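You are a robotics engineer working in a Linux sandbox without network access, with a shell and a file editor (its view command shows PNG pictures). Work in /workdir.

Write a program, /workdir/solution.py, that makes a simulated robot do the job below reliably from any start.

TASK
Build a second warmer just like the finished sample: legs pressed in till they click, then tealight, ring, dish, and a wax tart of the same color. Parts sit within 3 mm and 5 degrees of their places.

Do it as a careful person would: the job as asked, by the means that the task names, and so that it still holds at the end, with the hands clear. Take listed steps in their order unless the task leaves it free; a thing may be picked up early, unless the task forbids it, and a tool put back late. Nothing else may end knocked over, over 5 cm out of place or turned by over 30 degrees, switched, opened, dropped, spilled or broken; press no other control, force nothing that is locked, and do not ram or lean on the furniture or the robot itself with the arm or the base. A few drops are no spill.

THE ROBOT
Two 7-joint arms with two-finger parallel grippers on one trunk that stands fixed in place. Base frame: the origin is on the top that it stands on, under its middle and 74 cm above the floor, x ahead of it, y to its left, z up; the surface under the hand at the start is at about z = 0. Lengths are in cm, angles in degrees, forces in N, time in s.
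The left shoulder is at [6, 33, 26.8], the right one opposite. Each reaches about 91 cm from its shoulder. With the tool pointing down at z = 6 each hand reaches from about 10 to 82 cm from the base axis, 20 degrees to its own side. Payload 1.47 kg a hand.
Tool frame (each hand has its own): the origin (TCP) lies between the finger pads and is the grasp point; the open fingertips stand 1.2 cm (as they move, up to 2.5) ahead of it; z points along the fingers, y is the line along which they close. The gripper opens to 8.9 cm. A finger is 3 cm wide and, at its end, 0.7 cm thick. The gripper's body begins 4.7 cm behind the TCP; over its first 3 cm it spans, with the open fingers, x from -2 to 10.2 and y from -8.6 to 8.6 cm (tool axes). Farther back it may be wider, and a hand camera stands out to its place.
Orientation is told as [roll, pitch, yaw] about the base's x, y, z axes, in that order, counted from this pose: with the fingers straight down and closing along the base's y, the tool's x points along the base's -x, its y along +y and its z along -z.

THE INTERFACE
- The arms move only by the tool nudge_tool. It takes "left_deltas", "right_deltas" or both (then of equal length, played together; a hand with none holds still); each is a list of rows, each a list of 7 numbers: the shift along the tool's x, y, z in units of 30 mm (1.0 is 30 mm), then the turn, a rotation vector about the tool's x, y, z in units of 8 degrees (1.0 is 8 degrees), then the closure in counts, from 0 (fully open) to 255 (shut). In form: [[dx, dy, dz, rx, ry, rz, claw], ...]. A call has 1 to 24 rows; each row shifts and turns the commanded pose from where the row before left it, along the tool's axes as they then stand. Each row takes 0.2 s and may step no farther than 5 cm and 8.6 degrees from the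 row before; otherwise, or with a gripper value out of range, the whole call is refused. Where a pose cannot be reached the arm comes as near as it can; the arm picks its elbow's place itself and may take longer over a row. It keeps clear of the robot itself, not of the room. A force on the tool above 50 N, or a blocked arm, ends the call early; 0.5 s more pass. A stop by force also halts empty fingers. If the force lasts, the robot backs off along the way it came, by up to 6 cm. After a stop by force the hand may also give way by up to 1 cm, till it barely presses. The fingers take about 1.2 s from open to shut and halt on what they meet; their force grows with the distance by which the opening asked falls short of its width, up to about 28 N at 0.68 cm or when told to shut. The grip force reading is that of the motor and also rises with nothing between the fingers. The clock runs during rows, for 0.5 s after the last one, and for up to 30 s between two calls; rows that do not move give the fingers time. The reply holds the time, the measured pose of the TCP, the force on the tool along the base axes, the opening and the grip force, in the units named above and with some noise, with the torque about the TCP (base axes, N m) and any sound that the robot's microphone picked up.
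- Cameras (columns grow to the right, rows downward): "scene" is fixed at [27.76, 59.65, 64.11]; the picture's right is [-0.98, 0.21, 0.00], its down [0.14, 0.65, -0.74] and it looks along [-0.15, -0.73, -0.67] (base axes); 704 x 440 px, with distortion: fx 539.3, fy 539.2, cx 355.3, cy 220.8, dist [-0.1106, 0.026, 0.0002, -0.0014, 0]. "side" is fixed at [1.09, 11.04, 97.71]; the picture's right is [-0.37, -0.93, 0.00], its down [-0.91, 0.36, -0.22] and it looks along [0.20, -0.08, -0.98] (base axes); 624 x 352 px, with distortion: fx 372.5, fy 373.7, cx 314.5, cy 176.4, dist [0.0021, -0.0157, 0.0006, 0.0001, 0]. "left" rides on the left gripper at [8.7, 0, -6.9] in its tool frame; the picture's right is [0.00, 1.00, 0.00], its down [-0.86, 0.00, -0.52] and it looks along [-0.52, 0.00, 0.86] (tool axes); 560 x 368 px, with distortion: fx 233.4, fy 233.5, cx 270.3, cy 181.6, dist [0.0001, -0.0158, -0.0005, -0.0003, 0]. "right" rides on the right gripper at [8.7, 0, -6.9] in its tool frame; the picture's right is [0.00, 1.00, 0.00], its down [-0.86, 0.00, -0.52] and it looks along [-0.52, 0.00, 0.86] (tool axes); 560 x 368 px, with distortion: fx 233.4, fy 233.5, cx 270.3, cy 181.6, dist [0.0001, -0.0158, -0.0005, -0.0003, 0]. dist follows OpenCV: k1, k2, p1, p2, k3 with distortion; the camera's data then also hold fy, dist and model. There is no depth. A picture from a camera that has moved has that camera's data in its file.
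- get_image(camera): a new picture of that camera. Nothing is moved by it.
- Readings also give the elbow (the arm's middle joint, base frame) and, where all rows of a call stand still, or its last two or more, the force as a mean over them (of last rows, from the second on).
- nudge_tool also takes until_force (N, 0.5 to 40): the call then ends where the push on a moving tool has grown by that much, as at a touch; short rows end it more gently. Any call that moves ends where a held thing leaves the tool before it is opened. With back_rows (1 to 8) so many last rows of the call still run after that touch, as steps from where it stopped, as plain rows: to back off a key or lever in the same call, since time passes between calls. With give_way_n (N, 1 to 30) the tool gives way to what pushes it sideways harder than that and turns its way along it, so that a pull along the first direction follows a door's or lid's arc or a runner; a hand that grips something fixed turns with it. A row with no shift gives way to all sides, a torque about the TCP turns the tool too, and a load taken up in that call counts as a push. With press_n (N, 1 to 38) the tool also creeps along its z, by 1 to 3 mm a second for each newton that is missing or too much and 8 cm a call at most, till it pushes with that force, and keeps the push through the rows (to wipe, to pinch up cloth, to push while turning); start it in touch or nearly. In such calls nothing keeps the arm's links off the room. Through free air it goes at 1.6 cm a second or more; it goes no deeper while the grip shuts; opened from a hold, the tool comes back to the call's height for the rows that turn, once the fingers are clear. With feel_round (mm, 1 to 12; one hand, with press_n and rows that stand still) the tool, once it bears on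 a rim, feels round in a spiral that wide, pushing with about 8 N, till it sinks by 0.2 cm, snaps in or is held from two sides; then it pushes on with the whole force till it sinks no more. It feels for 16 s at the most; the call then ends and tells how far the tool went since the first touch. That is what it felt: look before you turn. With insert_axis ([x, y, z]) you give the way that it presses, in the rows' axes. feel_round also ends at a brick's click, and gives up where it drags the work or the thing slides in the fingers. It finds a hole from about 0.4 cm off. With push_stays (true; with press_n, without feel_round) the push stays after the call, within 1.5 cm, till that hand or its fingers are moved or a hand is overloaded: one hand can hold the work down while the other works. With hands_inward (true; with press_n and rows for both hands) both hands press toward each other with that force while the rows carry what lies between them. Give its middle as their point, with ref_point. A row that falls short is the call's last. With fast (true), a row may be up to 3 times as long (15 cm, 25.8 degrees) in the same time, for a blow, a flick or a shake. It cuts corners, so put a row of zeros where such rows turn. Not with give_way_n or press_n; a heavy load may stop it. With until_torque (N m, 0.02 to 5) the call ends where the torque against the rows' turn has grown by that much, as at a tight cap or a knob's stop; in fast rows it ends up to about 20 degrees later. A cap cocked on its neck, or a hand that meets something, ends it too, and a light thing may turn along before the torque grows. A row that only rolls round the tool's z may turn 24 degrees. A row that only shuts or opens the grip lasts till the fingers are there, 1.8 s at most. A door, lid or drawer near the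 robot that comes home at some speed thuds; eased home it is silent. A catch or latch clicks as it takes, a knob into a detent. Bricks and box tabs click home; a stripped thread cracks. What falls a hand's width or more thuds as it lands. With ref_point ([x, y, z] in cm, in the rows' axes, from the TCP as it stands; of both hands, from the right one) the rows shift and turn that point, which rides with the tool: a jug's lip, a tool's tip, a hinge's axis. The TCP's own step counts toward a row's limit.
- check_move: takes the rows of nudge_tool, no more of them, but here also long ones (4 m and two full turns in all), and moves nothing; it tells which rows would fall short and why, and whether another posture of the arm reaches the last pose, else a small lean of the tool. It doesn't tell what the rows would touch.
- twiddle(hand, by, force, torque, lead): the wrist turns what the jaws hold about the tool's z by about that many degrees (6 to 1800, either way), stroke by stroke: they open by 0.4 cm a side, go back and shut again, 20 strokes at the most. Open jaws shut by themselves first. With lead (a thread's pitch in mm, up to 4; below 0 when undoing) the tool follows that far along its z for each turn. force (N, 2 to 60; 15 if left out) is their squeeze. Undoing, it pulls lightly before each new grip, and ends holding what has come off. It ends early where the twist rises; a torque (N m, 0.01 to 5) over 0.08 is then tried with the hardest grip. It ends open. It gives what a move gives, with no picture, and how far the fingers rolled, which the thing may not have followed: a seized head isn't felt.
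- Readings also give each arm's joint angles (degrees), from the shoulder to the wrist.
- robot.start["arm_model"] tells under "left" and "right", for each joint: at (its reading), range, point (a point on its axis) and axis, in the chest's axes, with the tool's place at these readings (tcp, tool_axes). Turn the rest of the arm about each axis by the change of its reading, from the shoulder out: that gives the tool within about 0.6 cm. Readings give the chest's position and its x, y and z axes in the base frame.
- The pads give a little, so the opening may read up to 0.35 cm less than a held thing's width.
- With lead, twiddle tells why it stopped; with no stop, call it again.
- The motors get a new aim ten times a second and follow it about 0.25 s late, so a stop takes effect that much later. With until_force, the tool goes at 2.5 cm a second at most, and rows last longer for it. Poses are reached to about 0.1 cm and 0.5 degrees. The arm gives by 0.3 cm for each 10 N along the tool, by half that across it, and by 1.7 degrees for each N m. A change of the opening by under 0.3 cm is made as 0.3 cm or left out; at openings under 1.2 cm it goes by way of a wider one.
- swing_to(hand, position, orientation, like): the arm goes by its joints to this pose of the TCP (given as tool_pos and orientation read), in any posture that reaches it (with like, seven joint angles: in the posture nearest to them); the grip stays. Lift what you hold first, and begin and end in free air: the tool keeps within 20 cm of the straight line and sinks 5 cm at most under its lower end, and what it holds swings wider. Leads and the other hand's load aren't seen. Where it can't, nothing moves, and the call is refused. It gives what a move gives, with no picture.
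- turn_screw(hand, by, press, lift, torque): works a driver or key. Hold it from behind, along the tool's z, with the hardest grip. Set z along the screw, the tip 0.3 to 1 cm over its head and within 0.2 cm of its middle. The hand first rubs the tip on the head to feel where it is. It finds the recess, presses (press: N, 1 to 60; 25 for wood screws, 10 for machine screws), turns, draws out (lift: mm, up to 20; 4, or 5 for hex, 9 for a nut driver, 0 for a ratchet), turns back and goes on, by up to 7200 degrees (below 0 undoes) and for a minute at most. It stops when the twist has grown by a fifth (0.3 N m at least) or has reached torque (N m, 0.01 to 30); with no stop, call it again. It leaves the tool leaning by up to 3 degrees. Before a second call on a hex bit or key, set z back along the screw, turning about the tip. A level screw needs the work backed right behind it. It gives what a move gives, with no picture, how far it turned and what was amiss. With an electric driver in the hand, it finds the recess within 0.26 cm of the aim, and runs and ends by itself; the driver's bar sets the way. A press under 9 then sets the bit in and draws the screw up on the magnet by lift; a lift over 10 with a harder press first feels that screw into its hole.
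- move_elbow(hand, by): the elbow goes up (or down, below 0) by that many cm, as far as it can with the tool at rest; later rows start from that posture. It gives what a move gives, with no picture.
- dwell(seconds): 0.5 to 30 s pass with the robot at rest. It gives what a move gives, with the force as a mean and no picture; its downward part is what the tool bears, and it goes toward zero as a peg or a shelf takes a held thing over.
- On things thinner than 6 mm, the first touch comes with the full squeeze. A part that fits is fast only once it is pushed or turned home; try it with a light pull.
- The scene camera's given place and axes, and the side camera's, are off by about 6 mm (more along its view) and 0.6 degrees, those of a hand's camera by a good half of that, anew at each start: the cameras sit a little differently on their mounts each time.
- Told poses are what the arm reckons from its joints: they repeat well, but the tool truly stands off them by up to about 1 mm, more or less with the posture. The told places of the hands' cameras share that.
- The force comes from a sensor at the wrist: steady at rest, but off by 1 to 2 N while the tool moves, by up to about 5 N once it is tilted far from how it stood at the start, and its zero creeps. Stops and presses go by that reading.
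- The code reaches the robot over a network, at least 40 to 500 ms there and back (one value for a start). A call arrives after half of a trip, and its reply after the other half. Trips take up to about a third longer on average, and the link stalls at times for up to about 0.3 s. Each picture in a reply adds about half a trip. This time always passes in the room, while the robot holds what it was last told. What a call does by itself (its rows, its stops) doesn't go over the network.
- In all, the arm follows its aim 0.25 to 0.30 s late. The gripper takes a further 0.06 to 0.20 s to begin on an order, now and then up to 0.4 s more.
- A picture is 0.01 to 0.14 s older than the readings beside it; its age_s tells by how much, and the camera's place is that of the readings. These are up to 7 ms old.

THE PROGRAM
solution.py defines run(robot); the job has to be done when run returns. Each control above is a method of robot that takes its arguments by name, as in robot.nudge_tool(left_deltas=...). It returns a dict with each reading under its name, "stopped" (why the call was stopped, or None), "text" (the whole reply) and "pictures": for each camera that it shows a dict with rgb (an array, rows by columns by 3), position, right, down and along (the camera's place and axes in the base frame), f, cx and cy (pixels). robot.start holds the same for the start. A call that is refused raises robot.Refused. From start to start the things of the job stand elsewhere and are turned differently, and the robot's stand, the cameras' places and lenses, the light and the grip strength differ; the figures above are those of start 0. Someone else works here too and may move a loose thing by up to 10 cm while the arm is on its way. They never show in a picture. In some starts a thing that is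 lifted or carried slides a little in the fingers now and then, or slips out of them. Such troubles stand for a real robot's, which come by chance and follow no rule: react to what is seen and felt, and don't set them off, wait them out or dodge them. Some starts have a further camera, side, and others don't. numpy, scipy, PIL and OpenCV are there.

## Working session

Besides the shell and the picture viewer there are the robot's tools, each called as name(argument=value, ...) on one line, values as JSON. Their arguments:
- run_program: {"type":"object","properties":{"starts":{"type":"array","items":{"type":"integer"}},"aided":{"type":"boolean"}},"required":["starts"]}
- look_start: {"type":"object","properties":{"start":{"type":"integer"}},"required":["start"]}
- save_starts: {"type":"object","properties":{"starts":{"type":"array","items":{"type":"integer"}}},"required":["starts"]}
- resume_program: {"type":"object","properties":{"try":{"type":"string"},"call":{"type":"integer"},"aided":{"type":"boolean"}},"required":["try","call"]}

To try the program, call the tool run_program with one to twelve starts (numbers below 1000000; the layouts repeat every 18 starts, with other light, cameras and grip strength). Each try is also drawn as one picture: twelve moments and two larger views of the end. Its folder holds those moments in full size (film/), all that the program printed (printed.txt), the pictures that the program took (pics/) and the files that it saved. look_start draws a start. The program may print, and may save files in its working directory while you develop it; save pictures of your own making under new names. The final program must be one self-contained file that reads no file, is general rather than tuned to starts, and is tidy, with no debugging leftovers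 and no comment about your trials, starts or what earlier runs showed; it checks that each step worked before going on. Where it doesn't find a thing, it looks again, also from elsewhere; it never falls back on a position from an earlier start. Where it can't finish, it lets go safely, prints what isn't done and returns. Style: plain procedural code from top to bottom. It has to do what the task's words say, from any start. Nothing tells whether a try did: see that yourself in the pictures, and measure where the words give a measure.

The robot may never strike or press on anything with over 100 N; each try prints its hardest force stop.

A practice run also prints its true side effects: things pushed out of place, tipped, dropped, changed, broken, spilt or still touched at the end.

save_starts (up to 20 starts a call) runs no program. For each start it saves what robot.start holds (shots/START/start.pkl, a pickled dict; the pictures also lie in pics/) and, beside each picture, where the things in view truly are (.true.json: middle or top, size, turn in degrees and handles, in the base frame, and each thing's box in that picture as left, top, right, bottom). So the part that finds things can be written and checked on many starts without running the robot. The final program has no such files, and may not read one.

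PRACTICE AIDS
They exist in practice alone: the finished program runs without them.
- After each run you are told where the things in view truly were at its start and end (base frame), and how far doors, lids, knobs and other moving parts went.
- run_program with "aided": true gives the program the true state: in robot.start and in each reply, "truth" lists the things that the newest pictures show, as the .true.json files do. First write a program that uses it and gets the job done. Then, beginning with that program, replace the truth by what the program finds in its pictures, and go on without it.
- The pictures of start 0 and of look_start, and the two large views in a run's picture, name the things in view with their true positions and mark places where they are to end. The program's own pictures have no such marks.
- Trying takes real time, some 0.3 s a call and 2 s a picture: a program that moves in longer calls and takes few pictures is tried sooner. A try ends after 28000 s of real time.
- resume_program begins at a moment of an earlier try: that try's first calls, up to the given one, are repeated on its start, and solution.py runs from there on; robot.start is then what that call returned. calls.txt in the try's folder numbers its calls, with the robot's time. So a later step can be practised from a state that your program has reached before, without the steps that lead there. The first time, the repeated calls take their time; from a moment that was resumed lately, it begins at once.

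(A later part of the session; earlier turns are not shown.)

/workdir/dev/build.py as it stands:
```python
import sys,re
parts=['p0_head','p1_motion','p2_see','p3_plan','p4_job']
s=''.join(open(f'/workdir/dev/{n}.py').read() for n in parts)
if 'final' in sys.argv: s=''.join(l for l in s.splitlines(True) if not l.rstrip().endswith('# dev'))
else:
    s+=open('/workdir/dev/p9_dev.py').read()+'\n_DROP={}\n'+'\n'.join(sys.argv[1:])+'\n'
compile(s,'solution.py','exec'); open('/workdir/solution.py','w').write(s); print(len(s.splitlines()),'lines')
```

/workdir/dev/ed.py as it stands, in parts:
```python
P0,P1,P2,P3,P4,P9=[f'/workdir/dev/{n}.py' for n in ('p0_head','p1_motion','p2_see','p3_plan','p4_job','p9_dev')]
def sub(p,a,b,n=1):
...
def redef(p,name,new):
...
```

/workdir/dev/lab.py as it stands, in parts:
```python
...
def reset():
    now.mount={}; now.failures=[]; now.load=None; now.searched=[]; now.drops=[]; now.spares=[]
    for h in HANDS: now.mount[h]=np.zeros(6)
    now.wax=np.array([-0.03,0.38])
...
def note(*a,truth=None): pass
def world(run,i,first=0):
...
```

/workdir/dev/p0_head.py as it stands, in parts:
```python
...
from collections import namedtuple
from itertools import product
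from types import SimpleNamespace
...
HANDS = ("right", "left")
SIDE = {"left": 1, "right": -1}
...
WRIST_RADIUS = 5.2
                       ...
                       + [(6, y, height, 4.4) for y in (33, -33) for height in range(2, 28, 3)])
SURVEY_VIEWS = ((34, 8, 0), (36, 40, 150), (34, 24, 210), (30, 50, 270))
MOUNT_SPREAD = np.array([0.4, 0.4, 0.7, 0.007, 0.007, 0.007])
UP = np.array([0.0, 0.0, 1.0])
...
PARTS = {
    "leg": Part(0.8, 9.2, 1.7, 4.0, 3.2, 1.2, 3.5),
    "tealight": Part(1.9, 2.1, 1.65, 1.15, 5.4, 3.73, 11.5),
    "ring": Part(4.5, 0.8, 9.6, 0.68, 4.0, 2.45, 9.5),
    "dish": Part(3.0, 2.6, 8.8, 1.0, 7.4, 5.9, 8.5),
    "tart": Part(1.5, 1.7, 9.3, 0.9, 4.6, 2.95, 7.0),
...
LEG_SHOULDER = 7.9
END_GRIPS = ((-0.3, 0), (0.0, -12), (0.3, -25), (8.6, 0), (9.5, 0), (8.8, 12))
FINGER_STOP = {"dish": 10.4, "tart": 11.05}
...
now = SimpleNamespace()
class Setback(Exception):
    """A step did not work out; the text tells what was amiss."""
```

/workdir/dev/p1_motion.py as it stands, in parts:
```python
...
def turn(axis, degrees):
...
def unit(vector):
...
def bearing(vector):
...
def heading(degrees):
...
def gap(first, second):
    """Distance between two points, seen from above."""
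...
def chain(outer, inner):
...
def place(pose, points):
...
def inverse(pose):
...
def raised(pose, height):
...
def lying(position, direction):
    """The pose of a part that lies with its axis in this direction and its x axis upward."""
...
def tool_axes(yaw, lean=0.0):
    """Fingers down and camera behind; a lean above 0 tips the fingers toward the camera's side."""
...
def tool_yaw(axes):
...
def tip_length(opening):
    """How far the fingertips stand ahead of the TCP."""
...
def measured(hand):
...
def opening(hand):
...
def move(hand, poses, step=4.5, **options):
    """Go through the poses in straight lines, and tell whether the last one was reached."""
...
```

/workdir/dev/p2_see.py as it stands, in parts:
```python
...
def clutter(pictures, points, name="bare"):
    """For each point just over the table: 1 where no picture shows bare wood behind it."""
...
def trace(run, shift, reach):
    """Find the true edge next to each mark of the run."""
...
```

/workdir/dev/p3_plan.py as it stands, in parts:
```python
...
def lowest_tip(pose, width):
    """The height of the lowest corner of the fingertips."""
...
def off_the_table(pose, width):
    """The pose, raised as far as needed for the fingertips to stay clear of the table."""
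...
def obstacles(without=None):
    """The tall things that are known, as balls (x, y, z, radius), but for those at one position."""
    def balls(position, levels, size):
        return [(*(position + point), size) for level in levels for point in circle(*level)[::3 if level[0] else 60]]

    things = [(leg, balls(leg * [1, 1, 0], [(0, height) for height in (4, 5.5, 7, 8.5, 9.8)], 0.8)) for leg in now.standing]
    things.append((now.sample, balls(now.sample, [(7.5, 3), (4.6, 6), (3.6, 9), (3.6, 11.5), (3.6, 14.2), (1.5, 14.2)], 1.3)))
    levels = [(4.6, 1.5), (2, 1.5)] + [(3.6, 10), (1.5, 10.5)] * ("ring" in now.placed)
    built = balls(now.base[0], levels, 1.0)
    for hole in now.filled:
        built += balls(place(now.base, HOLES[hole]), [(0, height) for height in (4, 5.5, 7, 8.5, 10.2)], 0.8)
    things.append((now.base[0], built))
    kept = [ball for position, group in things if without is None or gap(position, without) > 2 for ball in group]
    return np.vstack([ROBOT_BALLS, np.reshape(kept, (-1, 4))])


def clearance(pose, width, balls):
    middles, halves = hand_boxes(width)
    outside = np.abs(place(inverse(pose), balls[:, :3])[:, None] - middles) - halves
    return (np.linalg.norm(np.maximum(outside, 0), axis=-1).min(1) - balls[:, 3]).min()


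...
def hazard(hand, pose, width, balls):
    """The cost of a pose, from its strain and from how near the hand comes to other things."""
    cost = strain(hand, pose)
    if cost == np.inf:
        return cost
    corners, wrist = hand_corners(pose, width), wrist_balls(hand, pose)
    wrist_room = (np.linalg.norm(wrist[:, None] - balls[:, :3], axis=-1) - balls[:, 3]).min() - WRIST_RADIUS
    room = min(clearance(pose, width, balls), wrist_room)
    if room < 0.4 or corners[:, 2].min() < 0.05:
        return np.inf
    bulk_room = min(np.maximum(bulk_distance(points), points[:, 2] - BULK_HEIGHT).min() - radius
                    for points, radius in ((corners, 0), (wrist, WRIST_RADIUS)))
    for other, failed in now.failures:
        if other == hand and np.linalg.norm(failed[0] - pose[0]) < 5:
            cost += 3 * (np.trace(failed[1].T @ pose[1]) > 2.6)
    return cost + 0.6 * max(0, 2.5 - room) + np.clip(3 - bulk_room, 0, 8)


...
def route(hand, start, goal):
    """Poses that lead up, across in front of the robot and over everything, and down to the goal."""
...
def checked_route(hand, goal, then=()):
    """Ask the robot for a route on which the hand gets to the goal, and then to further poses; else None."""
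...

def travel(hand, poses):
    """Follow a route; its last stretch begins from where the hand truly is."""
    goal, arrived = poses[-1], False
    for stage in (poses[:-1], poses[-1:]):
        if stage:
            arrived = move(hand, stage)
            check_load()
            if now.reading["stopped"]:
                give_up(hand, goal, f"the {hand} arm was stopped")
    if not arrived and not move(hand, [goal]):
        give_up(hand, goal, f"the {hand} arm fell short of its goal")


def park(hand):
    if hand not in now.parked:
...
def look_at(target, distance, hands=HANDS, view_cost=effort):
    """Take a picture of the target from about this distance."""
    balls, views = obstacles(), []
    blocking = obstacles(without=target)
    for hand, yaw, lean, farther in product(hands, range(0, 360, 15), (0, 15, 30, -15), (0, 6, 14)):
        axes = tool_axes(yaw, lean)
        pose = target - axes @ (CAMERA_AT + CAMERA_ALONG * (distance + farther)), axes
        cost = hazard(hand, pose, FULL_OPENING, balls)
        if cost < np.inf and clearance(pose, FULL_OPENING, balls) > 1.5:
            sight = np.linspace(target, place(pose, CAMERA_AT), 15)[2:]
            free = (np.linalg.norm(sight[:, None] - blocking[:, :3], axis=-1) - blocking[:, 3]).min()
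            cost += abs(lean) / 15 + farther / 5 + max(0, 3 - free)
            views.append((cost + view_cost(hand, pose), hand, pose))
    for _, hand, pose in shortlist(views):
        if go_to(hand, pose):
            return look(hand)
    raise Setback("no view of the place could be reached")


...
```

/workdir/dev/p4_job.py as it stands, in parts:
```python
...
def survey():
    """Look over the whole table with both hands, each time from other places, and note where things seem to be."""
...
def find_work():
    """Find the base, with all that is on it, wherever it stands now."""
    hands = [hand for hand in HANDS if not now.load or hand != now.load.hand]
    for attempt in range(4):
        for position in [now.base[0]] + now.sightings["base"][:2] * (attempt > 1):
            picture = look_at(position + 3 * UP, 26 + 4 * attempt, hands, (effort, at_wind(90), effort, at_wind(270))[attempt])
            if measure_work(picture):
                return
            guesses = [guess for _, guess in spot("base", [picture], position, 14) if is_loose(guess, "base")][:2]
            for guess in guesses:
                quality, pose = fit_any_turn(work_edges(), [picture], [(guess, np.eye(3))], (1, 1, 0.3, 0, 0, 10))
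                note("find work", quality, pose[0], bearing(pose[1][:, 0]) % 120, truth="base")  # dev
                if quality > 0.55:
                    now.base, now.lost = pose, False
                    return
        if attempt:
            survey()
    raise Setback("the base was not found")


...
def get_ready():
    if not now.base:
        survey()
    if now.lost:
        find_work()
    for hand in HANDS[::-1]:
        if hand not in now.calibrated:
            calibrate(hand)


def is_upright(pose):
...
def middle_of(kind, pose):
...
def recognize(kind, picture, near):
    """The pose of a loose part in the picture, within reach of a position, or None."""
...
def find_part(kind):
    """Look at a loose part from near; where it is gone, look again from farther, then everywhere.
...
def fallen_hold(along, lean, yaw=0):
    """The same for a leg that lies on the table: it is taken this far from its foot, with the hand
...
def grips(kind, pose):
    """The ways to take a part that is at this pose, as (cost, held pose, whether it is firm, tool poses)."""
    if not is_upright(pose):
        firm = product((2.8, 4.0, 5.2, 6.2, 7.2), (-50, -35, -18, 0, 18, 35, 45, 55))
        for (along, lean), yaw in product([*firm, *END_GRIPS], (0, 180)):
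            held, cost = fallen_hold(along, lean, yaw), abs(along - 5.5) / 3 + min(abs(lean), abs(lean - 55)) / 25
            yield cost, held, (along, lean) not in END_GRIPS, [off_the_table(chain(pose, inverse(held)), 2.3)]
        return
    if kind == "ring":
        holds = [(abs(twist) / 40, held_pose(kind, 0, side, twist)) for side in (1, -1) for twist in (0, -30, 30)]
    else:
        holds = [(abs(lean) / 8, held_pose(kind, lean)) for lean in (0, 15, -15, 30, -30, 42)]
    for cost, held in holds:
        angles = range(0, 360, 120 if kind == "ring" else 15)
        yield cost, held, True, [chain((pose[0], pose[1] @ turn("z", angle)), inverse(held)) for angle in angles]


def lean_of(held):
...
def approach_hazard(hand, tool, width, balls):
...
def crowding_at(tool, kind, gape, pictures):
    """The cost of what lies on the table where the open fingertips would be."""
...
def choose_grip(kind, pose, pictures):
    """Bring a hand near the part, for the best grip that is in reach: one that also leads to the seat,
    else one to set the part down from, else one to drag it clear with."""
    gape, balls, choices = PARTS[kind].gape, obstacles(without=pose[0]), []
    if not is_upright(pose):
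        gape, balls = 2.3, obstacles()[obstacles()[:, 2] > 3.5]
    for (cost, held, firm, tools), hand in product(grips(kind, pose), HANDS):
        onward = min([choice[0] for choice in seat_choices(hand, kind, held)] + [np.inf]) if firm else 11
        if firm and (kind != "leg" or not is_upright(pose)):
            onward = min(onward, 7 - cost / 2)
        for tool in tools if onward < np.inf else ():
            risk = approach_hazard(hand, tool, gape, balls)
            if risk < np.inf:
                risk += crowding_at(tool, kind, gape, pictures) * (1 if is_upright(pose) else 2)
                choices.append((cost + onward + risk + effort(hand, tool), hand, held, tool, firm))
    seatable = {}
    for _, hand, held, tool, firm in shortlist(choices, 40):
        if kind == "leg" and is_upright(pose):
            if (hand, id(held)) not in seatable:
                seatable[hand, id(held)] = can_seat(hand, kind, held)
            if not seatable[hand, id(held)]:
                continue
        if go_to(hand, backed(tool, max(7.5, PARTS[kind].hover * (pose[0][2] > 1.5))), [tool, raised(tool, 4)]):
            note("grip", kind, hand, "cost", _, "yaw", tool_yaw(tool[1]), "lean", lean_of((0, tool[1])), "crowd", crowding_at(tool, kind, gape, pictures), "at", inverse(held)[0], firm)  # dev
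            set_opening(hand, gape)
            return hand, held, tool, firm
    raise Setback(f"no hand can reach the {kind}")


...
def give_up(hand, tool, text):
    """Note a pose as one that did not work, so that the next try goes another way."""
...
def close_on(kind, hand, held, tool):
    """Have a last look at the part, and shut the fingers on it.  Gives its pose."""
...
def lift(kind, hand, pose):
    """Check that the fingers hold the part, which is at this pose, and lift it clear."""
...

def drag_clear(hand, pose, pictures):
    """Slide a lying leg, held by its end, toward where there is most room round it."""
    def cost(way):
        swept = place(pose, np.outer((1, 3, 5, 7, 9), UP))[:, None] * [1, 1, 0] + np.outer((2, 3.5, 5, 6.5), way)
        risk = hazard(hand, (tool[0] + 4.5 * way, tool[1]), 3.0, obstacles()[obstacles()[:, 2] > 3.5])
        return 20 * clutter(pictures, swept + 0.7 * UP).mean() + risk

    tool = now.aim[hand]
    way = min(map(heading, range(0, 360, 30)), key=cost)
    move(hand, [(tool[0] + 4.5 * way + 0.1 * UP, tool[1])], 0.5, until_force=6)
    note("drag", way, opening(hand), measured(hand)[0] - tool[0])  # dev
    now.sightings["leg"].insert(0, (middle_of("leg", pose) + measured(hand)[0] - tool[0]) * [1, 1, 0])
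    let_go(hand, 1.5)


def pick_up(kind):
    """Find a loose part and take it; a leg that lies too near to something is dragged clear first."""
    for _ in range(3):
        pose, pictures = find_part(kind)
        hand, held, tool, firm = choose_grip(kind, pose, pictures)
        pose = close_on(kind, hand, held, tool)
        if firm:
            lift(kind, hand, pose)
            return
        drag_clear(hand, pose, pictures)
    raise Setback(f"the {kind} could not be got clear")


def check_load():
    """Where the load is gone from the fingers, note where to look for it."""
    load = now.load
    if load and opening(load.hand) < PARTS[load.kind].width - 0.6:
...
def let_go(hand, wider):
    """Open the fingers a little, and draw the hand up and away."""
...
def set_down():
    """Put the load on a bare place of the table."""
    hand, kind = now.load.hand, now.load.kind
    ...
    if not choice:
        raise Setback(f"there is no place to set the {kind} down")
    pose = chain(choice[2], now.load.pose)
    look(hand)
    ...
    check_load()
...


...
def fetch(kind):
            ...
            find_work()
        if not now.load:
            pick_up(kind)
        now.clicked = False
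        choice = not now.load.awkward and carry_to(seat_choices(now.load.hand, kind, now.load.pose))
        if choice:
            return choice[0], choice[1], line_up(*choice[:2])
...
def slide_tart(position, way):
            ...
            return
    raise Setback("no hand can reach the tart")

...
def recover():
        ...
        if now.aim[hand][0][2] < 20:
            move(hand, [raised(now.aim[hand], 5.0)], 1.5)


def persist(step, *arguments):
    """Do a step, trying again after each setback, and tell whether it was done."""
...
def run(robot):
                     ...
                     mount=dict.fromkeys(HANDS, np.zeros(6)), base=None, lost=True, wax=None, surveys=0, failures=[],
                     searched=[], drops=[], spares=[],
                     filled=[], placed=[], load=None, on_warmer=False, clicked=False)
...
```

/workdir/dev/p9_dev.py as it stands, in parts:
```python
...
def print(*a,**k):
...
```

View /workdir/dev/v.png

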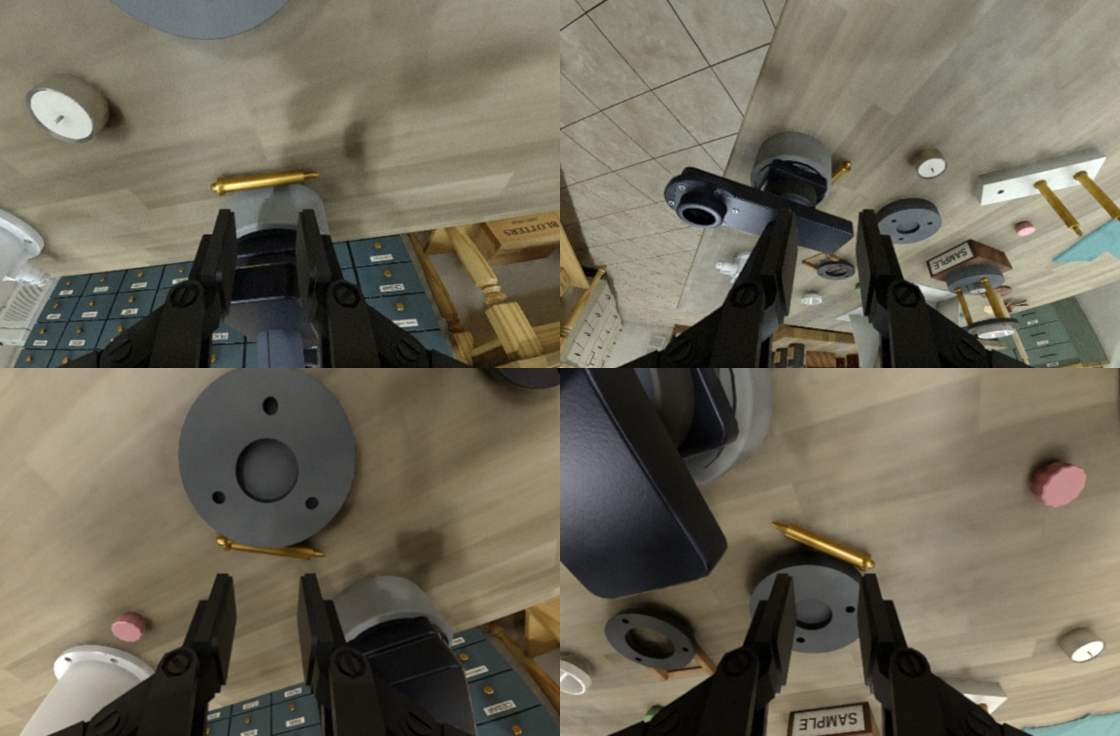

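```bash
cd /workdir; cat > /tmp/a.py <<'E'
import sys; sys.path.insert(0,'/workdir/dev')
from lab import *
for run,i,mid,d in (('032_start32',21,[5.6,-.4,.7],[-.09,-1,0]),('032_start19',45,[12.5,5.1,.7],[-.64,-.77,-.02])):
    p=world(run,i); d=unit(np.array(d)); pose=lying(np.array(mid)-4.6*d,d)
    balls=obstacles(); balls=balls[(balls[:,2]>3.5)|(np.linalg.norm(balls[:,:2]-now.sample[:2],axis=1)>10)]; balls[balls[:,2]<2,3]-=0.4
    out=[]
    for along,lean,roll,yaw,hand in product((-0.6,-0.3,0.3,1.2,2.8,7.2,8,8.6,9.5),(-50,-35,-25,-18,-12,0,12,18,25,35,50),(0,-20,20),(0,180),HANDS):
        held=fallen_hold(along,lean,yaw); tool=off_the_table(chain(chain(pose,(0*UP,turn('z',roll))),inverse(held)),2.3)
        h=approach_hazard(hand,tool,2.3,balls)
        if h<np.inf: out.append((round(h,1),along,lean,roll,yaw,hand[0],round(clearance(tool,2.3,balls),1),round(crowding_at(tool,'leg',2.3,[p]),1)))
    print(run,len(out),sum(o[3]==0 for o in out))
    for o in sorted(o for o in out if o[3]==0)[:12]+sorted(o for o in out if o[3])[:6]: print(*o)
E
python3 /tmp/a.py
```

```text
032_start32 2 0
2.3 -0.6 -35 -20 0 r 0.7 1.1
2.8 -0.3 -35 -20 0 r 0.5 1.8
032_start19 28 12
1.0 9.5 -35 0 0 r 0.8 0.6
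1.1 9.5 -25 0 0 r 0.9 0.4
1.2 8.6 -25 0 0 r 0.5 1.4
1.6 9.5 -18 0 0 r 0.4 0.6
2.1 9.5 -18 0 0 l 0.4 0.6
2.4 9.5 -25 0 0 l 0.9 0.4
2.6 8.6 -25 0 0 l 0.5 1.4
2.6 8.6 -25 0 180 l 0.5 1.4
2.6 8.6 -25 0 180 r 0.5 1.4
2.6 9.5 -35 0 180 r 0.8 0.6
3.1 9.5 -35 0 0 l 0.8 0.6
3.1 9.5 -35 0 180 l 0.8 0.6
0.7 8.6 -25 20 0 r 1.5 0.3
0.8 8 -25 20 0 r 1.2 1.2
0.9 8 -35 20 0 r 1.1 1.2
1.0 8.6 -35 20 0 r 1.3 0.3
1.1 7.2 -25 20 0 r 0.6 2.9
1.1 9.5 -35 20 0 r 1.2 0.0
```

```bash
cd /workdir; cp -r dev /tmp/dev_032; cat > /tmp/e.py <<'E'
import sys; sys.path.insert(0,'/workdir/dev')
from ed import *
sub(P0,"END_GRIPS = ((-0.3, 0), (0.0, -12), (0.3, -25), (8.6, 0), (9.5, 0), (8.8, 12))",
"""END_GRIPS = ((0.3, -35), (0.3, -25), (0.0, -12), (-0.3, 0), (0.0, 12), (0.6, 25),
             (8.4, -35), (8.4, -25), (9.0, -12), (8.6, 0), (9.5, 0), (8.8, 12), (8.6, 25))""")
sub(P0,"SURVEY_VIEWS =","PARKING = ((12.0, 80.0, 255), (20.0, 62.0, 230))\nSURVEY_VIEWS =")
sub(P3,"(4, 5.5, 7, 8.5, 9.8)","(2.6, 4, 5.5, 7, 8.5, 9.8)")
sub(P3,"(4, 5.5, 7, 8.5, 10.2)","(2.9, 4.2, 5.7, 7.2, 8.7, 10.2)")
sub(P3,"def clearance(pose",'''def tight_obstacles():
    """The same without the margins round low things, for work on a leg that has rolled up to one."""
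    balls = obstacles()
    balls = balls[(balls[:, 2] > 3.5) | (np.linalg.norm(balls[:, :2] - now.sample[:2], axis=1) > 8)]
    balls[balls[:, 2] < 2, 3] -= 0.4
    return balls


def room_around(points, balls):
    return (np.linalg.norm(points[..., None, :] - balls[:, :3], axis=-1) - balls[:, 3]).min()


def clearance(pose''')
sub(P3,"""    wrist_room = (np.linalg.norm(wrist[:, None] - balls[:, :3], axis=-1) - balls[:, 3]).min() - WRIST_RADIUS
    room = min(clearance(pose, width, balls), wrist_room)
""","""    room = min(clearance(pose, width, balls), room_around(wrist, balls) - WRIST_RADIUS)
""")
sub(P3,"""        if other == hand and np.linalg.norm(failed[0] - pose[0]) < 5:
            cost += 3 * (np.trace(failed[1].T @ pose[1]) > 2.6)
    return cost + 0.6 * max(0, 2.5 - room) + np.clip(3 - bulk_room, 0, 8)""",
"""        apart = np.linalg.norm(failed[0] - pose[0])
        cost += 3 * (other == hand and apart < 5 and np.trace(failed[1].T @ pose[1]) > 2.6) + 3 * (apart < 1.2)
    return cost + 0.6 * max(0, 2.5 - room) + np.clip(3 - bulk_room, 0, 16)""")
sub(P3,"""            free = (np.linalg.norm(sight[:, None] - blocking[:, :3], axis=-1) - blocking[:, 3]).min()
            cost += abs(lean) / 15 + farther / 5 + max(0, 3 - free)""","""            cost += abs(lean) / 15 + farther / 5 + max(0, 3 - room_around(sight, blocking))""")
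sub(P3,"(0, 6, 14))","(0, 6, 14, 24))")
sub(P3,'raise Setback("no view of the place could be reached")','out_of_reach("no view of the place could be reached")')
redef(P3,'travel','''
def travel(hand, poses):
    """Follow a route.  Its last stretch, down among the things, ends at a touch."""
    goal, arrived = poses[-1], False
    for stage, options in ((poses[:-1], {}), (poses[-1:], {"until_force": 7})):
        if stage:
            arrived = move(hand, stage, **options)
            check_load()
            if now.reading["stopped"]:
                now.lost = now.lost or gap(goal[0], now.base[0]) < 20
                give_up(hand, goal, f"the {hand} arm was stopped")
    if not arrived and not move(hand, [goal], until_force=7):
        give_up(hand, goal, f"the {hand} arm fell short of its goal")
''')
redef(P3,'park','''
def unwind(hand):
    """Bring the arm back to the posture that it began in, high over the table."""
    start = now.robot.start
    move(hand, [raised(now.aim[hand], max(0, 38 - now.aim[hand][0][2]))])
    now.reading = now.robot.swing_to(hand=hand, position=[36.0, 22.0 * SIDE[hand], 40.0], orientation=[0.0, 0.0, 0.0],
                                     like=start[hand + "_joint angles"])
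    now.aim[hand] = measured(hand)


def park(hand):
    if hand not in now.parked:
        x, y, yaw = now.parking[0]
        goal = np.array([x, y * SIDE[hand], 33.0]), tool_axes(yaw * SIDE[hand])
        poses = checked_route(hand, goal)
        if not poses:
            unwind(hand)
        travel(hand, poses or route(hand, now.aim[hand], goal))
        now.reading = now.robot.move_elbow(hand=hand, by=20)
        now.aim[hand] = measured(hand)
        now.parked.add(hand)


def out_of_reach(text):
    """The idle arm may be in the way, so the next try parks it elsewhere."""
    now.parking.reverse()
    now.parked.clear()
    raise Setback(text)
''')
sub(P4,'raise Setback(f"no hand can reach the {kind}")','out_of_reach(f"no hand can reach the {kind}")')
sub(P4,'raise Setback(f"there is no place to set the {kind} down")','out_of_reach(f"there is no place to set the {kind} down")')
sub(P4,'raise Setback("no hand can reach the tart")','out_of_reach("no hand can reach the tart")')
sub(P4,"gape, balls = 2.3, obstacles()[obstacles()[:, 2] > 3.5]","gape, balls = 2.3, tight_obstacles()")
sub(P4,"searched=[], drops=[], spares=[],","searched=[], drops=[], spares=[], parking=list(PARKING),")
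redef(P4,'drag_clear','''
def drag_clear(hand, pose, pictures):
    """Slide a lying leg, held by its end, toward where there is most room round it."""
    tool, balls = now.aim[hand], tight_obstacles()

    def cost(way):
        swept = place(pose, np.outer(np.arange(0.5, 9, 0.7), UP))[:, None] + np.outer(np.arange(1, 7, 0.7), way)
        risk = min(hazard(hand, (tool[0] + 4.5 * way, tool[1]), 3.0, balls), 20) + 60 * max(0, 0.4 - room_around(swept, balls))
        return 20 * clutter(pictures, swept[:, 2:] * [1, 1, 0] + 0.7 * UP).mean() + risk

    way = min((heading(bearing(pose[1][:, 2]) + angle) for angle in range(0, 360, 30)), key=cost)
    move(hand, [(tool[0] + 4.5 * way + 0.1 * UP, tool[1])], 0.5, until_force=6)
    note("drag", way, opening(hand), measured(hand)[0] - tool[0])  # dev
    now.sightings["leg"].insert(0, (middle_of("leg", pose) + measured(hand)[0] - tool[0]) * [1, 1, 0])
    let_go(hand, 1.5)
''')
redef(P4,'pick_up','''
def pick_up(kind):
    """Find a loose part and take it; a leg that lies too near to something is dragged clear first."""
    for _ in range(3):
        if now.lost:
            find_work()
        pose, pictures = find_part(kind)
        hand, held, tool, firm = choose_grip(kind, pose, pictures)
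        now.lost = not is_upright(pose) and gap(middle_of(kind, pose), now.base[0]) < 12
        pose = close_on(kind, hand, held, tool)
        if firm:
            lift(kind, hand, pose)
            return
        drag_clear(hand, pose, pictures)
    raise Setback(f"the {kind} could not be got clear")
''')
sub(P4,"""        if now.lost:
            find_work()
        if not now.load:
            pick_up(kind)
""","""        if not now.load:
            pick_up(kind)
        elif now.lost:
            find_work()
""")
sub(P4,"""        if attempt:
            survey()
        for position, distance""","""        if attempt:
            find_work()
            survey()
        for position, distance""")
sub(P4,"""            move(hand, [raised(now.aim[hand], 5.0)], 1.5)
""","""            move(hand, [raised(now.aim[hand], 5.0)], 1.5)
        if now.reading[hand + "_joint angles"][5] < 0:
            unwind(hand)
""")
sub(P4,"""        yield cost, held, True, [chain((pose[0], pose[1] @ turn("z", angle)), inverse(held)) for angle in angles]
""","""        tools = [chain((pose[0], pose[1] @ turn("z", angle)), inverse(held)) for angle in angles]
        yield cost, held, True, tools
        for tool in tools if kind == "ring" and lean_of((0, tools[0][1])) > 4 else ():
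            tips = place(tool, tip_length(PARTS[kind].width) * UP)
            level = tips + (tip_length(PARTS[kind].width) - 0.15) * UP, tool_axes(tool_yaw(tool[1]))
            if tips[2] > 1.0:
                yield cost + 6, chain(inverse(level), pose), True, [level]
""")
E
python3 /tmp/e.py; sed -i 's/now.searched=\[\];/now.searched=[]; now.parking=list(PARKING);/' dev/lab.py; cat > /tmp/a.py <<'E'
import sys; sys.path.insert(0,'/workdir/dev')
from lab import *
p=world('032_start30',39)
pose=recognize('ring',p,np.array([22.6,-30.3,0]))
now.standing=[]
balls=obstacles(without=pose[0])
for cost,held,firm,tools in grips('ring',pose):
    if len(tools)==1:
        tool=tools[0]
        print(cost,tool[0],round(tool_yaw(tool[1])),round(lean_of(held)),'R',round(approach_hazard('right',tool,4,balls),1),'L',round(approach_hazard('left',tool,4,balls),1),crowding_at(tool,'ring',4,[p]),lowest_tip(tool,4))
E
python3 /tmp/a.py
```

```text
6.0 [ 25.08 -32.26   3.49] 52 9 R 6.1 L 1.6 7.306549 1.0456360345620097
6.75 [ 25.7  -30.71   3.64] 83 9 R 5.0 L 0.9 0.0 1.189247159617532
6.75 [ 24.46 -27.71   3.53] -217 9 R 6.0 L 0.0 5.9048944 1.0821656662213104
6.0 [ 25.08 -32.26   3.49] -128 9 R 6.1 L 1.6 7.306549 1.0456360345620097
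6.75 [ 25.7  -30.71   3.64] -97 9 R 5.0 L 2.4 0.0 1.1892471596175316
6.75 [ 24.46 -27.71   3.53] -37 9 R 6.0 L 0.6 5.904895 1.0821656662213104
```

```bash
cd /workdir; cat > /tmp/e.py <<'E'
import sys; sys.path.insert(0,'/workdir/dev')
from ed import *
redef(P3,'unwind','''
def unwind(hand):
    """Bring the arm back to the posture that it began in, high over the table, if it can get there."""
    move(hand, [raised(now.aim[hand], max(0, 38 - now.aim[hand][0][2]))])
    with suppress(now.robot.Refused):
        now.reading = now.robot.swing_to(hand=hand, position=[36.0, 22.0 * SIDE[hand], 40.0], orientation=[0.0, 0.0, 0.0],
                                         like=now.robot.start[hand + "_joint angles"])
    now.aim[hand] = measured(hand)
''')
sub(P0,"from itertools import product","from contextlib import suppress\nfrom itertools import product")
E
python3 /tmp/e.py; cat > dev/x_flip.py <<'E'
def get_ready():
    park('right')
    if not now.surveys:
        now.surveys=1
        now.reading=now.robot.swing_to(hand='left',position=[40.,15.,34.],orientation=[0.,40.,140.],like=[40,-10,-20,100,150,-80,0]); now.aim['left']=measured('left')
        print(now.reading['left_joint angles']); raise Setback('flip')
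    print(now.reading['left_joint angles'], now.reading['text'][:300])
def install_leg(n): pass
def install(n): pass
def center_tart(): pass
E
python3 dev/build.py "$(cat dev/x_flip.py)"
```

```text
1752 lines
```

run_program(starts=[0], aided=true)

```text
start 0: the program ran to its end; ended at 25 s after 14 calls; force stops 0; side effects: none; picture: runs/033_start0/film.png
truly, at the start (base frame, cm): warmer base middle [24.7, -0.1, 1.2], turned -92.0 degrees; tall tealight middle [10.3, 1.0, 1.1], turned -114.0 degrees; warmer ring middle [31.0, -15.9, 0.4], turned 140.0 degrees; warmer dish middle [19.8, -37.2, 1.3], turned -32.0 degrees; pink wax tart middle [18.0, 19.6, 0.9], turned -168.0 degrees; brass leg middle [42.2, 18.3, 5.9], turned -115.0 degrees; brass leg middle [40.2, 13.8, 5.9], turned -115.0 degrees; brass leg middle [38.1, 9.3, 5.9], turned -115.0 degrees; sample warmer middle [40.0, -2.0, 7.7], turned -90.0 degrees; leg block middle [40.2, 13.8, 1.0], turned -115.0 degrees; ring rest middle [21.5, -17.0, 0.5], turned -90.0 degrees; green wax tart middle [29.0, -27.0, 0.9], turned -90.0 degrees; carousel turntable middle [68.0, -12.0, 10.3], turned 90.0 degrees; leaflet middle [50.6, -40.0, 13.3], turned 90.0 degrees
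truly, at the end (base frame, cm): warmer base middle [24.7, -0.1, 1.2], turned -92.0 degrees; tall tealight middle [10.3, 1.0, 1.1], turned -114.0 degrees; warmer ring middle [31.0, -15.9, 0.4], turned 140.0 degrees; warmer dish middle [19.8, -37.2, 1.3], turned -32.0 degrees; pink wax tart middle [18.0, 19.6, 0.9], turned -168.0 degrees; brass leg middle [42.2, 18.3, 5.9], turned -115.0 degrees; brass leg middle [40.2, 13.8, 5.9], turned -115.0 degrees; brass leg middle [38.1, 9.3, 5.9], turned -115.0 degrees
[13.1, -47.3, 9.1, 152.2, 29.9, 39.4, -35.6]
Setback: flip.
[13.2, -47.3, 9.1, 152.2, 29.8, 39.4, -35.7] t: 16.5
left_tool_pos: [40.04, 14.98, 34.01]
left_orientation: [0.1, 40.0, 140.0]
left_ft_force: [-0.1, -0.1, -0.1]
left_mean force: [-0.17, -0.12, -0.19]
left_wrist_torque: [0.01, 0.0, 0.01]
left_gripper_width: 8.87
left_grasp_force: 0.1
left_joint angles: [13.2, -47.3, 9.1, 152.2, 29.8, 39.4, -35.
The warmer is built.
```

```bash
cd /workdir; cat > dev/x_flip.py <<'E'
def get_ready():
    park('right')
    if not now.surveys:
        now.surveys=1
        for pos,o,like in (([42.,12.,32.],[0.,0.,149.],[-30,0,0,90,174,-79,0]),([50.,30.,40.],[0.,-75.,0.],[0,-30,0,70,0,-40,0]),([55.,33.,30.],[0.,0.,90.],[0,10,0,80,180,-70,90])):
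            now.reading=now.robot.swing_to(hand='left',position=pos,orientation=o,like=like); now.aim['left']=measured('left')
            print(now.reading['left_joint angles'])
            if now.reading['left_joint angles'][5]<0: raise Setback('flip')
    print(now.reading['left_joint angles'], now.reading['left_tool_pos'])
def install_leg(n): pass
def install(n): pass
def center_tart(): pass
E
python3 dev/build.py "$(cat dev/x_flip.py)"
```

```text
1754 lines
```

run_program(starts=[0], aided=true)

```text
start 0: the program ran to its end; ended at 46 s after 19 calls; force stops 0; side effects: none; picture: runs/034_start0/film.png
truly, at the start (base frame, cm): warmer base middle [24.7, -0.1, 1.2], turned -92.0 degrees; tall tealight middle [10.3, 1.0, 1.1], turned -114.0 degrees; warmer ring middle [31.0, -15.9, 0.4], turned 140.0 degrees; warmer dish middle [19.8, -37.2, 1.3], turned -32.0 degrees; pink wax tart middle [18.0, 19.6, 0.9], turned -168.0 degrees; brass leg middle [42.2, 18.3, 5.9], turned -115.0 degrees; brass leg middle [40.2, 13.8, 5.9], turned -115.0 degrees; brass leg middle [38.1, 9.3, 5.9], turned -115.0 degrees; sample warmer middle [40.0, -2.0, 7.7], turned -90.0 degrees; leg block middle [40.2, 13.8, 1.0], turned -115.0 degrees; ring rest middle [21.5, -17.0, 0.5], turned -90.0 degrees; green wax tart middle [29.0, -27.0, 0.9], turned -90.0 degrees; carousel turntable middle [68.0, -12.0, 10.3], turned 90.0 degrees; leaflet middle [50.6, -40.0, 13.3], turned 90.0 degrees
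truly, at the end (base frame, cm): warmer base middle [24.7, -0.1, 1.2], turned -92.0 degrees; tall tealight middle [10.3, 1.0, 1.1], turned -114.0 degrees; warmer ring middle [31.0, -15.9, 0.4], turned 140.0 degrees; warmer dish middle [19.8, -37.2, 1.3], turned -32.0 degrees; pink wax tart middle [18.0, 19.6, 0.9], turned -168.0 degrees; brass leg middle [42.2, 18.3, 5.9], turned -115.0 degrees; brass leg middle [40.2, 13.8, 5.9], turned -115.0 degrees; brass leg middle [38.1, 9.3, 5.9], turned -115.0 degrees
[-29.5, -20.7, 50.6, 114.1, 16.0, 79.9, -14.6]
[43.9, -52.7, -37.7, 151.6, -113.7, 25.7, -89.6]
[-13.4, 41.4, 33.3, 50.6, 158.4, -92.8, 101.8]
Setback: flip.
[60.0, -33.6, -26.1, 115.1, -14.2, 95.4, -143.6] [36.03, 22.08, 39.95]
The warmer is built.
```

```bash
cd /workdir; python3 dev/build.py; cat dev/final_err.py
```

```text
1743 lines
import pickle,sys,glob,numpy as np
for f in sorted(sum([glob.glob(f'/workdir/runs/{a}*/data.pkl') for a in sys.argv[1:]],[])):
    D=pickle.load(open(f,'rb'))
    T=D[-1]['truth']
    if not T: continue
    b=[t for t in T if t['name']=='warmer base']
    if not b: continue
    b=b[0]; out=[]
    for t in T:
        d=np.array(t['centre'])-b['centre']
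        if np.hypot(*d[:2])<5 and t is not b:
            if 'leg' in t['name']: continue
            out.append(f"{t['name'].split()[-1]} {d[0]:.2f},{d[1]:.2f} r{np.hypot(*d[:2]):.2f} z{t['centre'][2]:.2f} t{t['tilt']}")
    print(f.split('/')[-2],' | '.join(out))
```

run_program(starts=[120,124,123,117])

```text
start 120: the program ran to its end; ended at 689 s after 423 calls; force stops 0; side effects: none; picture: runs/035_start120/film.png
truly, at the start (base frame, cm): warmer base middle [16.9, -15.2, 1.2], turned 12.0 degrees; tall tealight middle [21.3, 2.8, 1.1], turned 84.0 degrees; warmer ring middle [22.6, -30.3, 1.1], turned 53.0 degrees; warmer dish middle [14.9, -49.0, 1.3], turned 7.0 degrees; pink wax tart middle [54.4, -6.0, 0.9], turned -179.0 degrees; brass leg middle [32.6, 4.2, 5.9], turned -73.0 degrees; brass leg middle [34.1, -0.6, 5.9], turned -73.0 degrees; brass leg middle [35.6, -5.3, 5.9], turned -73.0 degrees; sample warmer middle [45.0, -17.0, 7.7], turned -90.0 degrees; leaflet middle [55.6, -55.0, 13.3], turned 90.0 degrees; leg block middle [34.1, -0.6, 1.0], turned -73.0 degrees; green wax tart middle [34.0, -42.0, 0.9], turned -90.0 degrees; ring rest middle [26.5, -32.0, 0.5], turned -90.0 degrees
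truly, at the end (base frame, cm): warmer base middle [17.0, -15.2, 1.2], turned 12.0 degrees; tall tealight middle [17.0, -15.2, 2.7], turned 126.0 degrees; warmer ring middle [17.0, -15.2, 10.0], turned -168.0 degrees; warmer dish middle [17.0, -15.2, 10.1], turned 174.0 degrees; pink wax tart middle [17.0, -15.2, 10.2], turned -48.0 degrees; brass leg middle [20.4, -16.3, 6.3], turned -62.0 degrees; brass leg middle [14.3, -17.6, 6.3], turned -91.0 degrees; brass leg middle [16.2, -11.7, 6.3], turned -113.0 degrees
Setback: the ring slipped out of the fingers.
Setback: the ring did not sit right.
The warmer is built.

start 124: the program ran to its end; ended at 461 s after 319 calls; force stops 0; side effects: none; picture: runs/035_start124/film.png
truly, at the start (base frame, cm): warmer base middle [16.9, -11.5, 1.2], turned -58.0 degrees; tall tealight middle [24.3, 11.5, 1.1], turned -87.0 degrees; warmer ring middle [24.9, -32.5, 1.4], turned 163.0 degrees; warmer dish middle [22.9, -53.0, 1.3], turned 150.0 degrees; pink wax tart middle [44.2, -2.5, 0.9], turned 167.0 degrees; brass leg middle [30.2, -2.2, 5.9], turned -82.0 degrees; brass leg middle [30.9, -7.2, 5.9], turned -82.0 degrees; brass leg middle [31.6, -12.1, 5.9], turned -82.0 degrees; leaflet middle [55.6, -55.0, 13.3], turned 90.0 degrees; green wax tart middle [34.0, -42.0, 0.9], turned -90.0 degrees; sample warmer middle [45.0, -17.0, 7.7], turned -90.0 degrees; leg block middle [30.9, -7.2, 1.0], turned -82.0 degrees; ring rest middle [21.9, -34.5, 0.5], turned -108.0 degrees; carousel turntable middle [73.0, -27.0, 10.3], turned 90.0 degrees
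truly, at the end (base frame, cm): warmer base middle [16.9, -11.5, 1.2], turned -58.0 degrees; tall tealight middle [16.9, -11.5, 2.7], turned -130.0 degrees; warmer ring middle [16.9, -11.5, 10.0], turned -178.0 degrees; warmer dish middle [16.9, -11.4, 10.1], turned -133.0 degrees; pink wax tart middle [16.9, -11.4, 10.2], turned 154.0 degrees; brass leg middle [17.0, -15.1, 6.3], turned -38.0 degrees; brass leg middle [13.7, -9.8, 6.3], turned -140.0 degrees; brass leg middle [19.9, -9.6, 6.3], turned 54.0 degrees
The warmer is built.

start 123: the program ran to its end; ended at 830 s after 688 calls; force stops 0; side effects: none; picture: runs/035_start123/film.png
truly, at the start (base frame, cm): warmer base middle [19.8, -20.5, 1.2], turned 8.0 degrees; tall tealight middle [11.6, 13.3, 1.1], turned -83.0 degrees; warmer ring middle [28.4, -36.2, 1.1], turned -18.0 degrees; warmer dish middle [20.3, -58.5, 1.3], turned -158.0 degrees; pink wax tart middle [6.5, -6.3, 0.9], turned 123.0 degrees; brass leg middle [21.9, 3.1, 5.9], turned -100.0 degrees; brass leg middle [21.0, -1.8, 5.9], turned -100.0 degrees; brass leg middle [20.1, -6.8, 5.9], turned -100.0 degrees; sample warmer middle [40.0, -22.0, 7.7], turned -90.0 degrees; leaflet middle [50.6, -60.0, 13.3], turned 90.0 degrees; green wax tart middle [29.0, -47.0, 0.9], turned -90.0 degrees; ring rest middle [33.4, -35.6, 0.5], turned -67.0 degrees; leg block middle [21.0, -1.8, 1.0], turned -100.0 degrees; carousel turntable middle [68.0, -32.0, 10.3], turned 90.0 degrees
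truly, at the end (base frame, cm): warmer base middle [19.9, -20.5, 1.2], turned 7.0 degrees; tall tealight middle [19.9, -20.5, 2.7], turned 47.0 degrees; warmer ring middle [19.9, -20.6, 10.0], turned 7.0 degrees; warmer dish middle [19.9, -20.7, 10.1], turned -4.0 degrees; pink wax tart middle [19.9, -20.7, 10.2], turned -159.0 degrees; brass leg middle [23.2, -21.9, 6.3], turned -79.0 degrees; brass leg middle [17.0, -22.7, 6.3], turned -96.0 degrees; brass leg middle [19.4, -17.0, 6.3], turned -118.0 degrees; green wax tart middle [29.0, -47.0, 0.9], turned -90.0 degrees; leaflet middle [50.6, -60.0, 13.3], turned 90.0 degrees; ring rest middle [33.4, -35.6, 0.5], turned -67.0 degrees
Setback: no view of the place could be reached.
Setback: the fingers did not close on the tealight.
Setback: the tealight could not be brought to the warmer.
Setback: the fingers did not get round the ring.
Setback: the fingers did not get round the ring.
The warmer is built.

start 117: the program ran to its end; ended at 429 s after 315 calls; force stops 0; side effects: none; picture: runs/035_start117/film.png
truly, at the start (base frame, cm): warmer base middle [19.1, 4.6, 1.2], turned -39.0 degrees; tall tealight middle [46.2, 10.4, 1.1], turned 165.0 degrees; warmer ring middle [19.3, -13.5, 1.0], turned 46.0 degrees; warmer dish middle [17.4, -29.9, 1.3], turned -34.0 degrees; pink wax tart middle [24.1, 16.6, 0.9], turned -165.0 degrees; brass leg middle [34.7, 20.4, 5.9], turned -96.0 degrees; brass leg middle [34.1, 15.5, 5.9], turned -96.0 degrees; brass leg middle [33.6, 10.5, 5.9], turned -96.0 degrees; sample warmer middle [45.0, -2.0, 7.7], turned -90.0 degrees; leg block middle [34.1, 15.5, 1.0], turned -96.0 degrees; ring rest middle [26.5, -17.0, 0.5], turned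 -90.0 degrees; green wax tart middle [34.0, -27.0, 0.9], turned -90.0 degrees; leaflet middle [55.6, -40.0, 13.3], turned 90.0 degrees; carousel turntable middle [73.0, -12.0, 10.3], turned 90.0 degrees
truly, at the end (base frame, cm): warmer base middle [19.1, 4.6, 1.2], turned -39.0 degrees; tall tealight middle [19.1, 4.5, 2.7], turned 141.0 degrees; warmer ring middle [19.1, 4.6, 10.0], turned -39.0 degrees; warmer dish middle [19.1, 4.6, 10.1], turned -118.0 degrees; pink wax tart middle [19.1, 4.5, 10.2], turned 140.0 degrees; brass leg middle [21.4, 7.4, 6.3], turned -91.0 degrees; brass leg middle [15.6, 5.1, 6.3], turned -166.0 degrees; brass leg middle [20.4, 1.2, 6.3], turned -104.0 degrees
The warmer is built.
```

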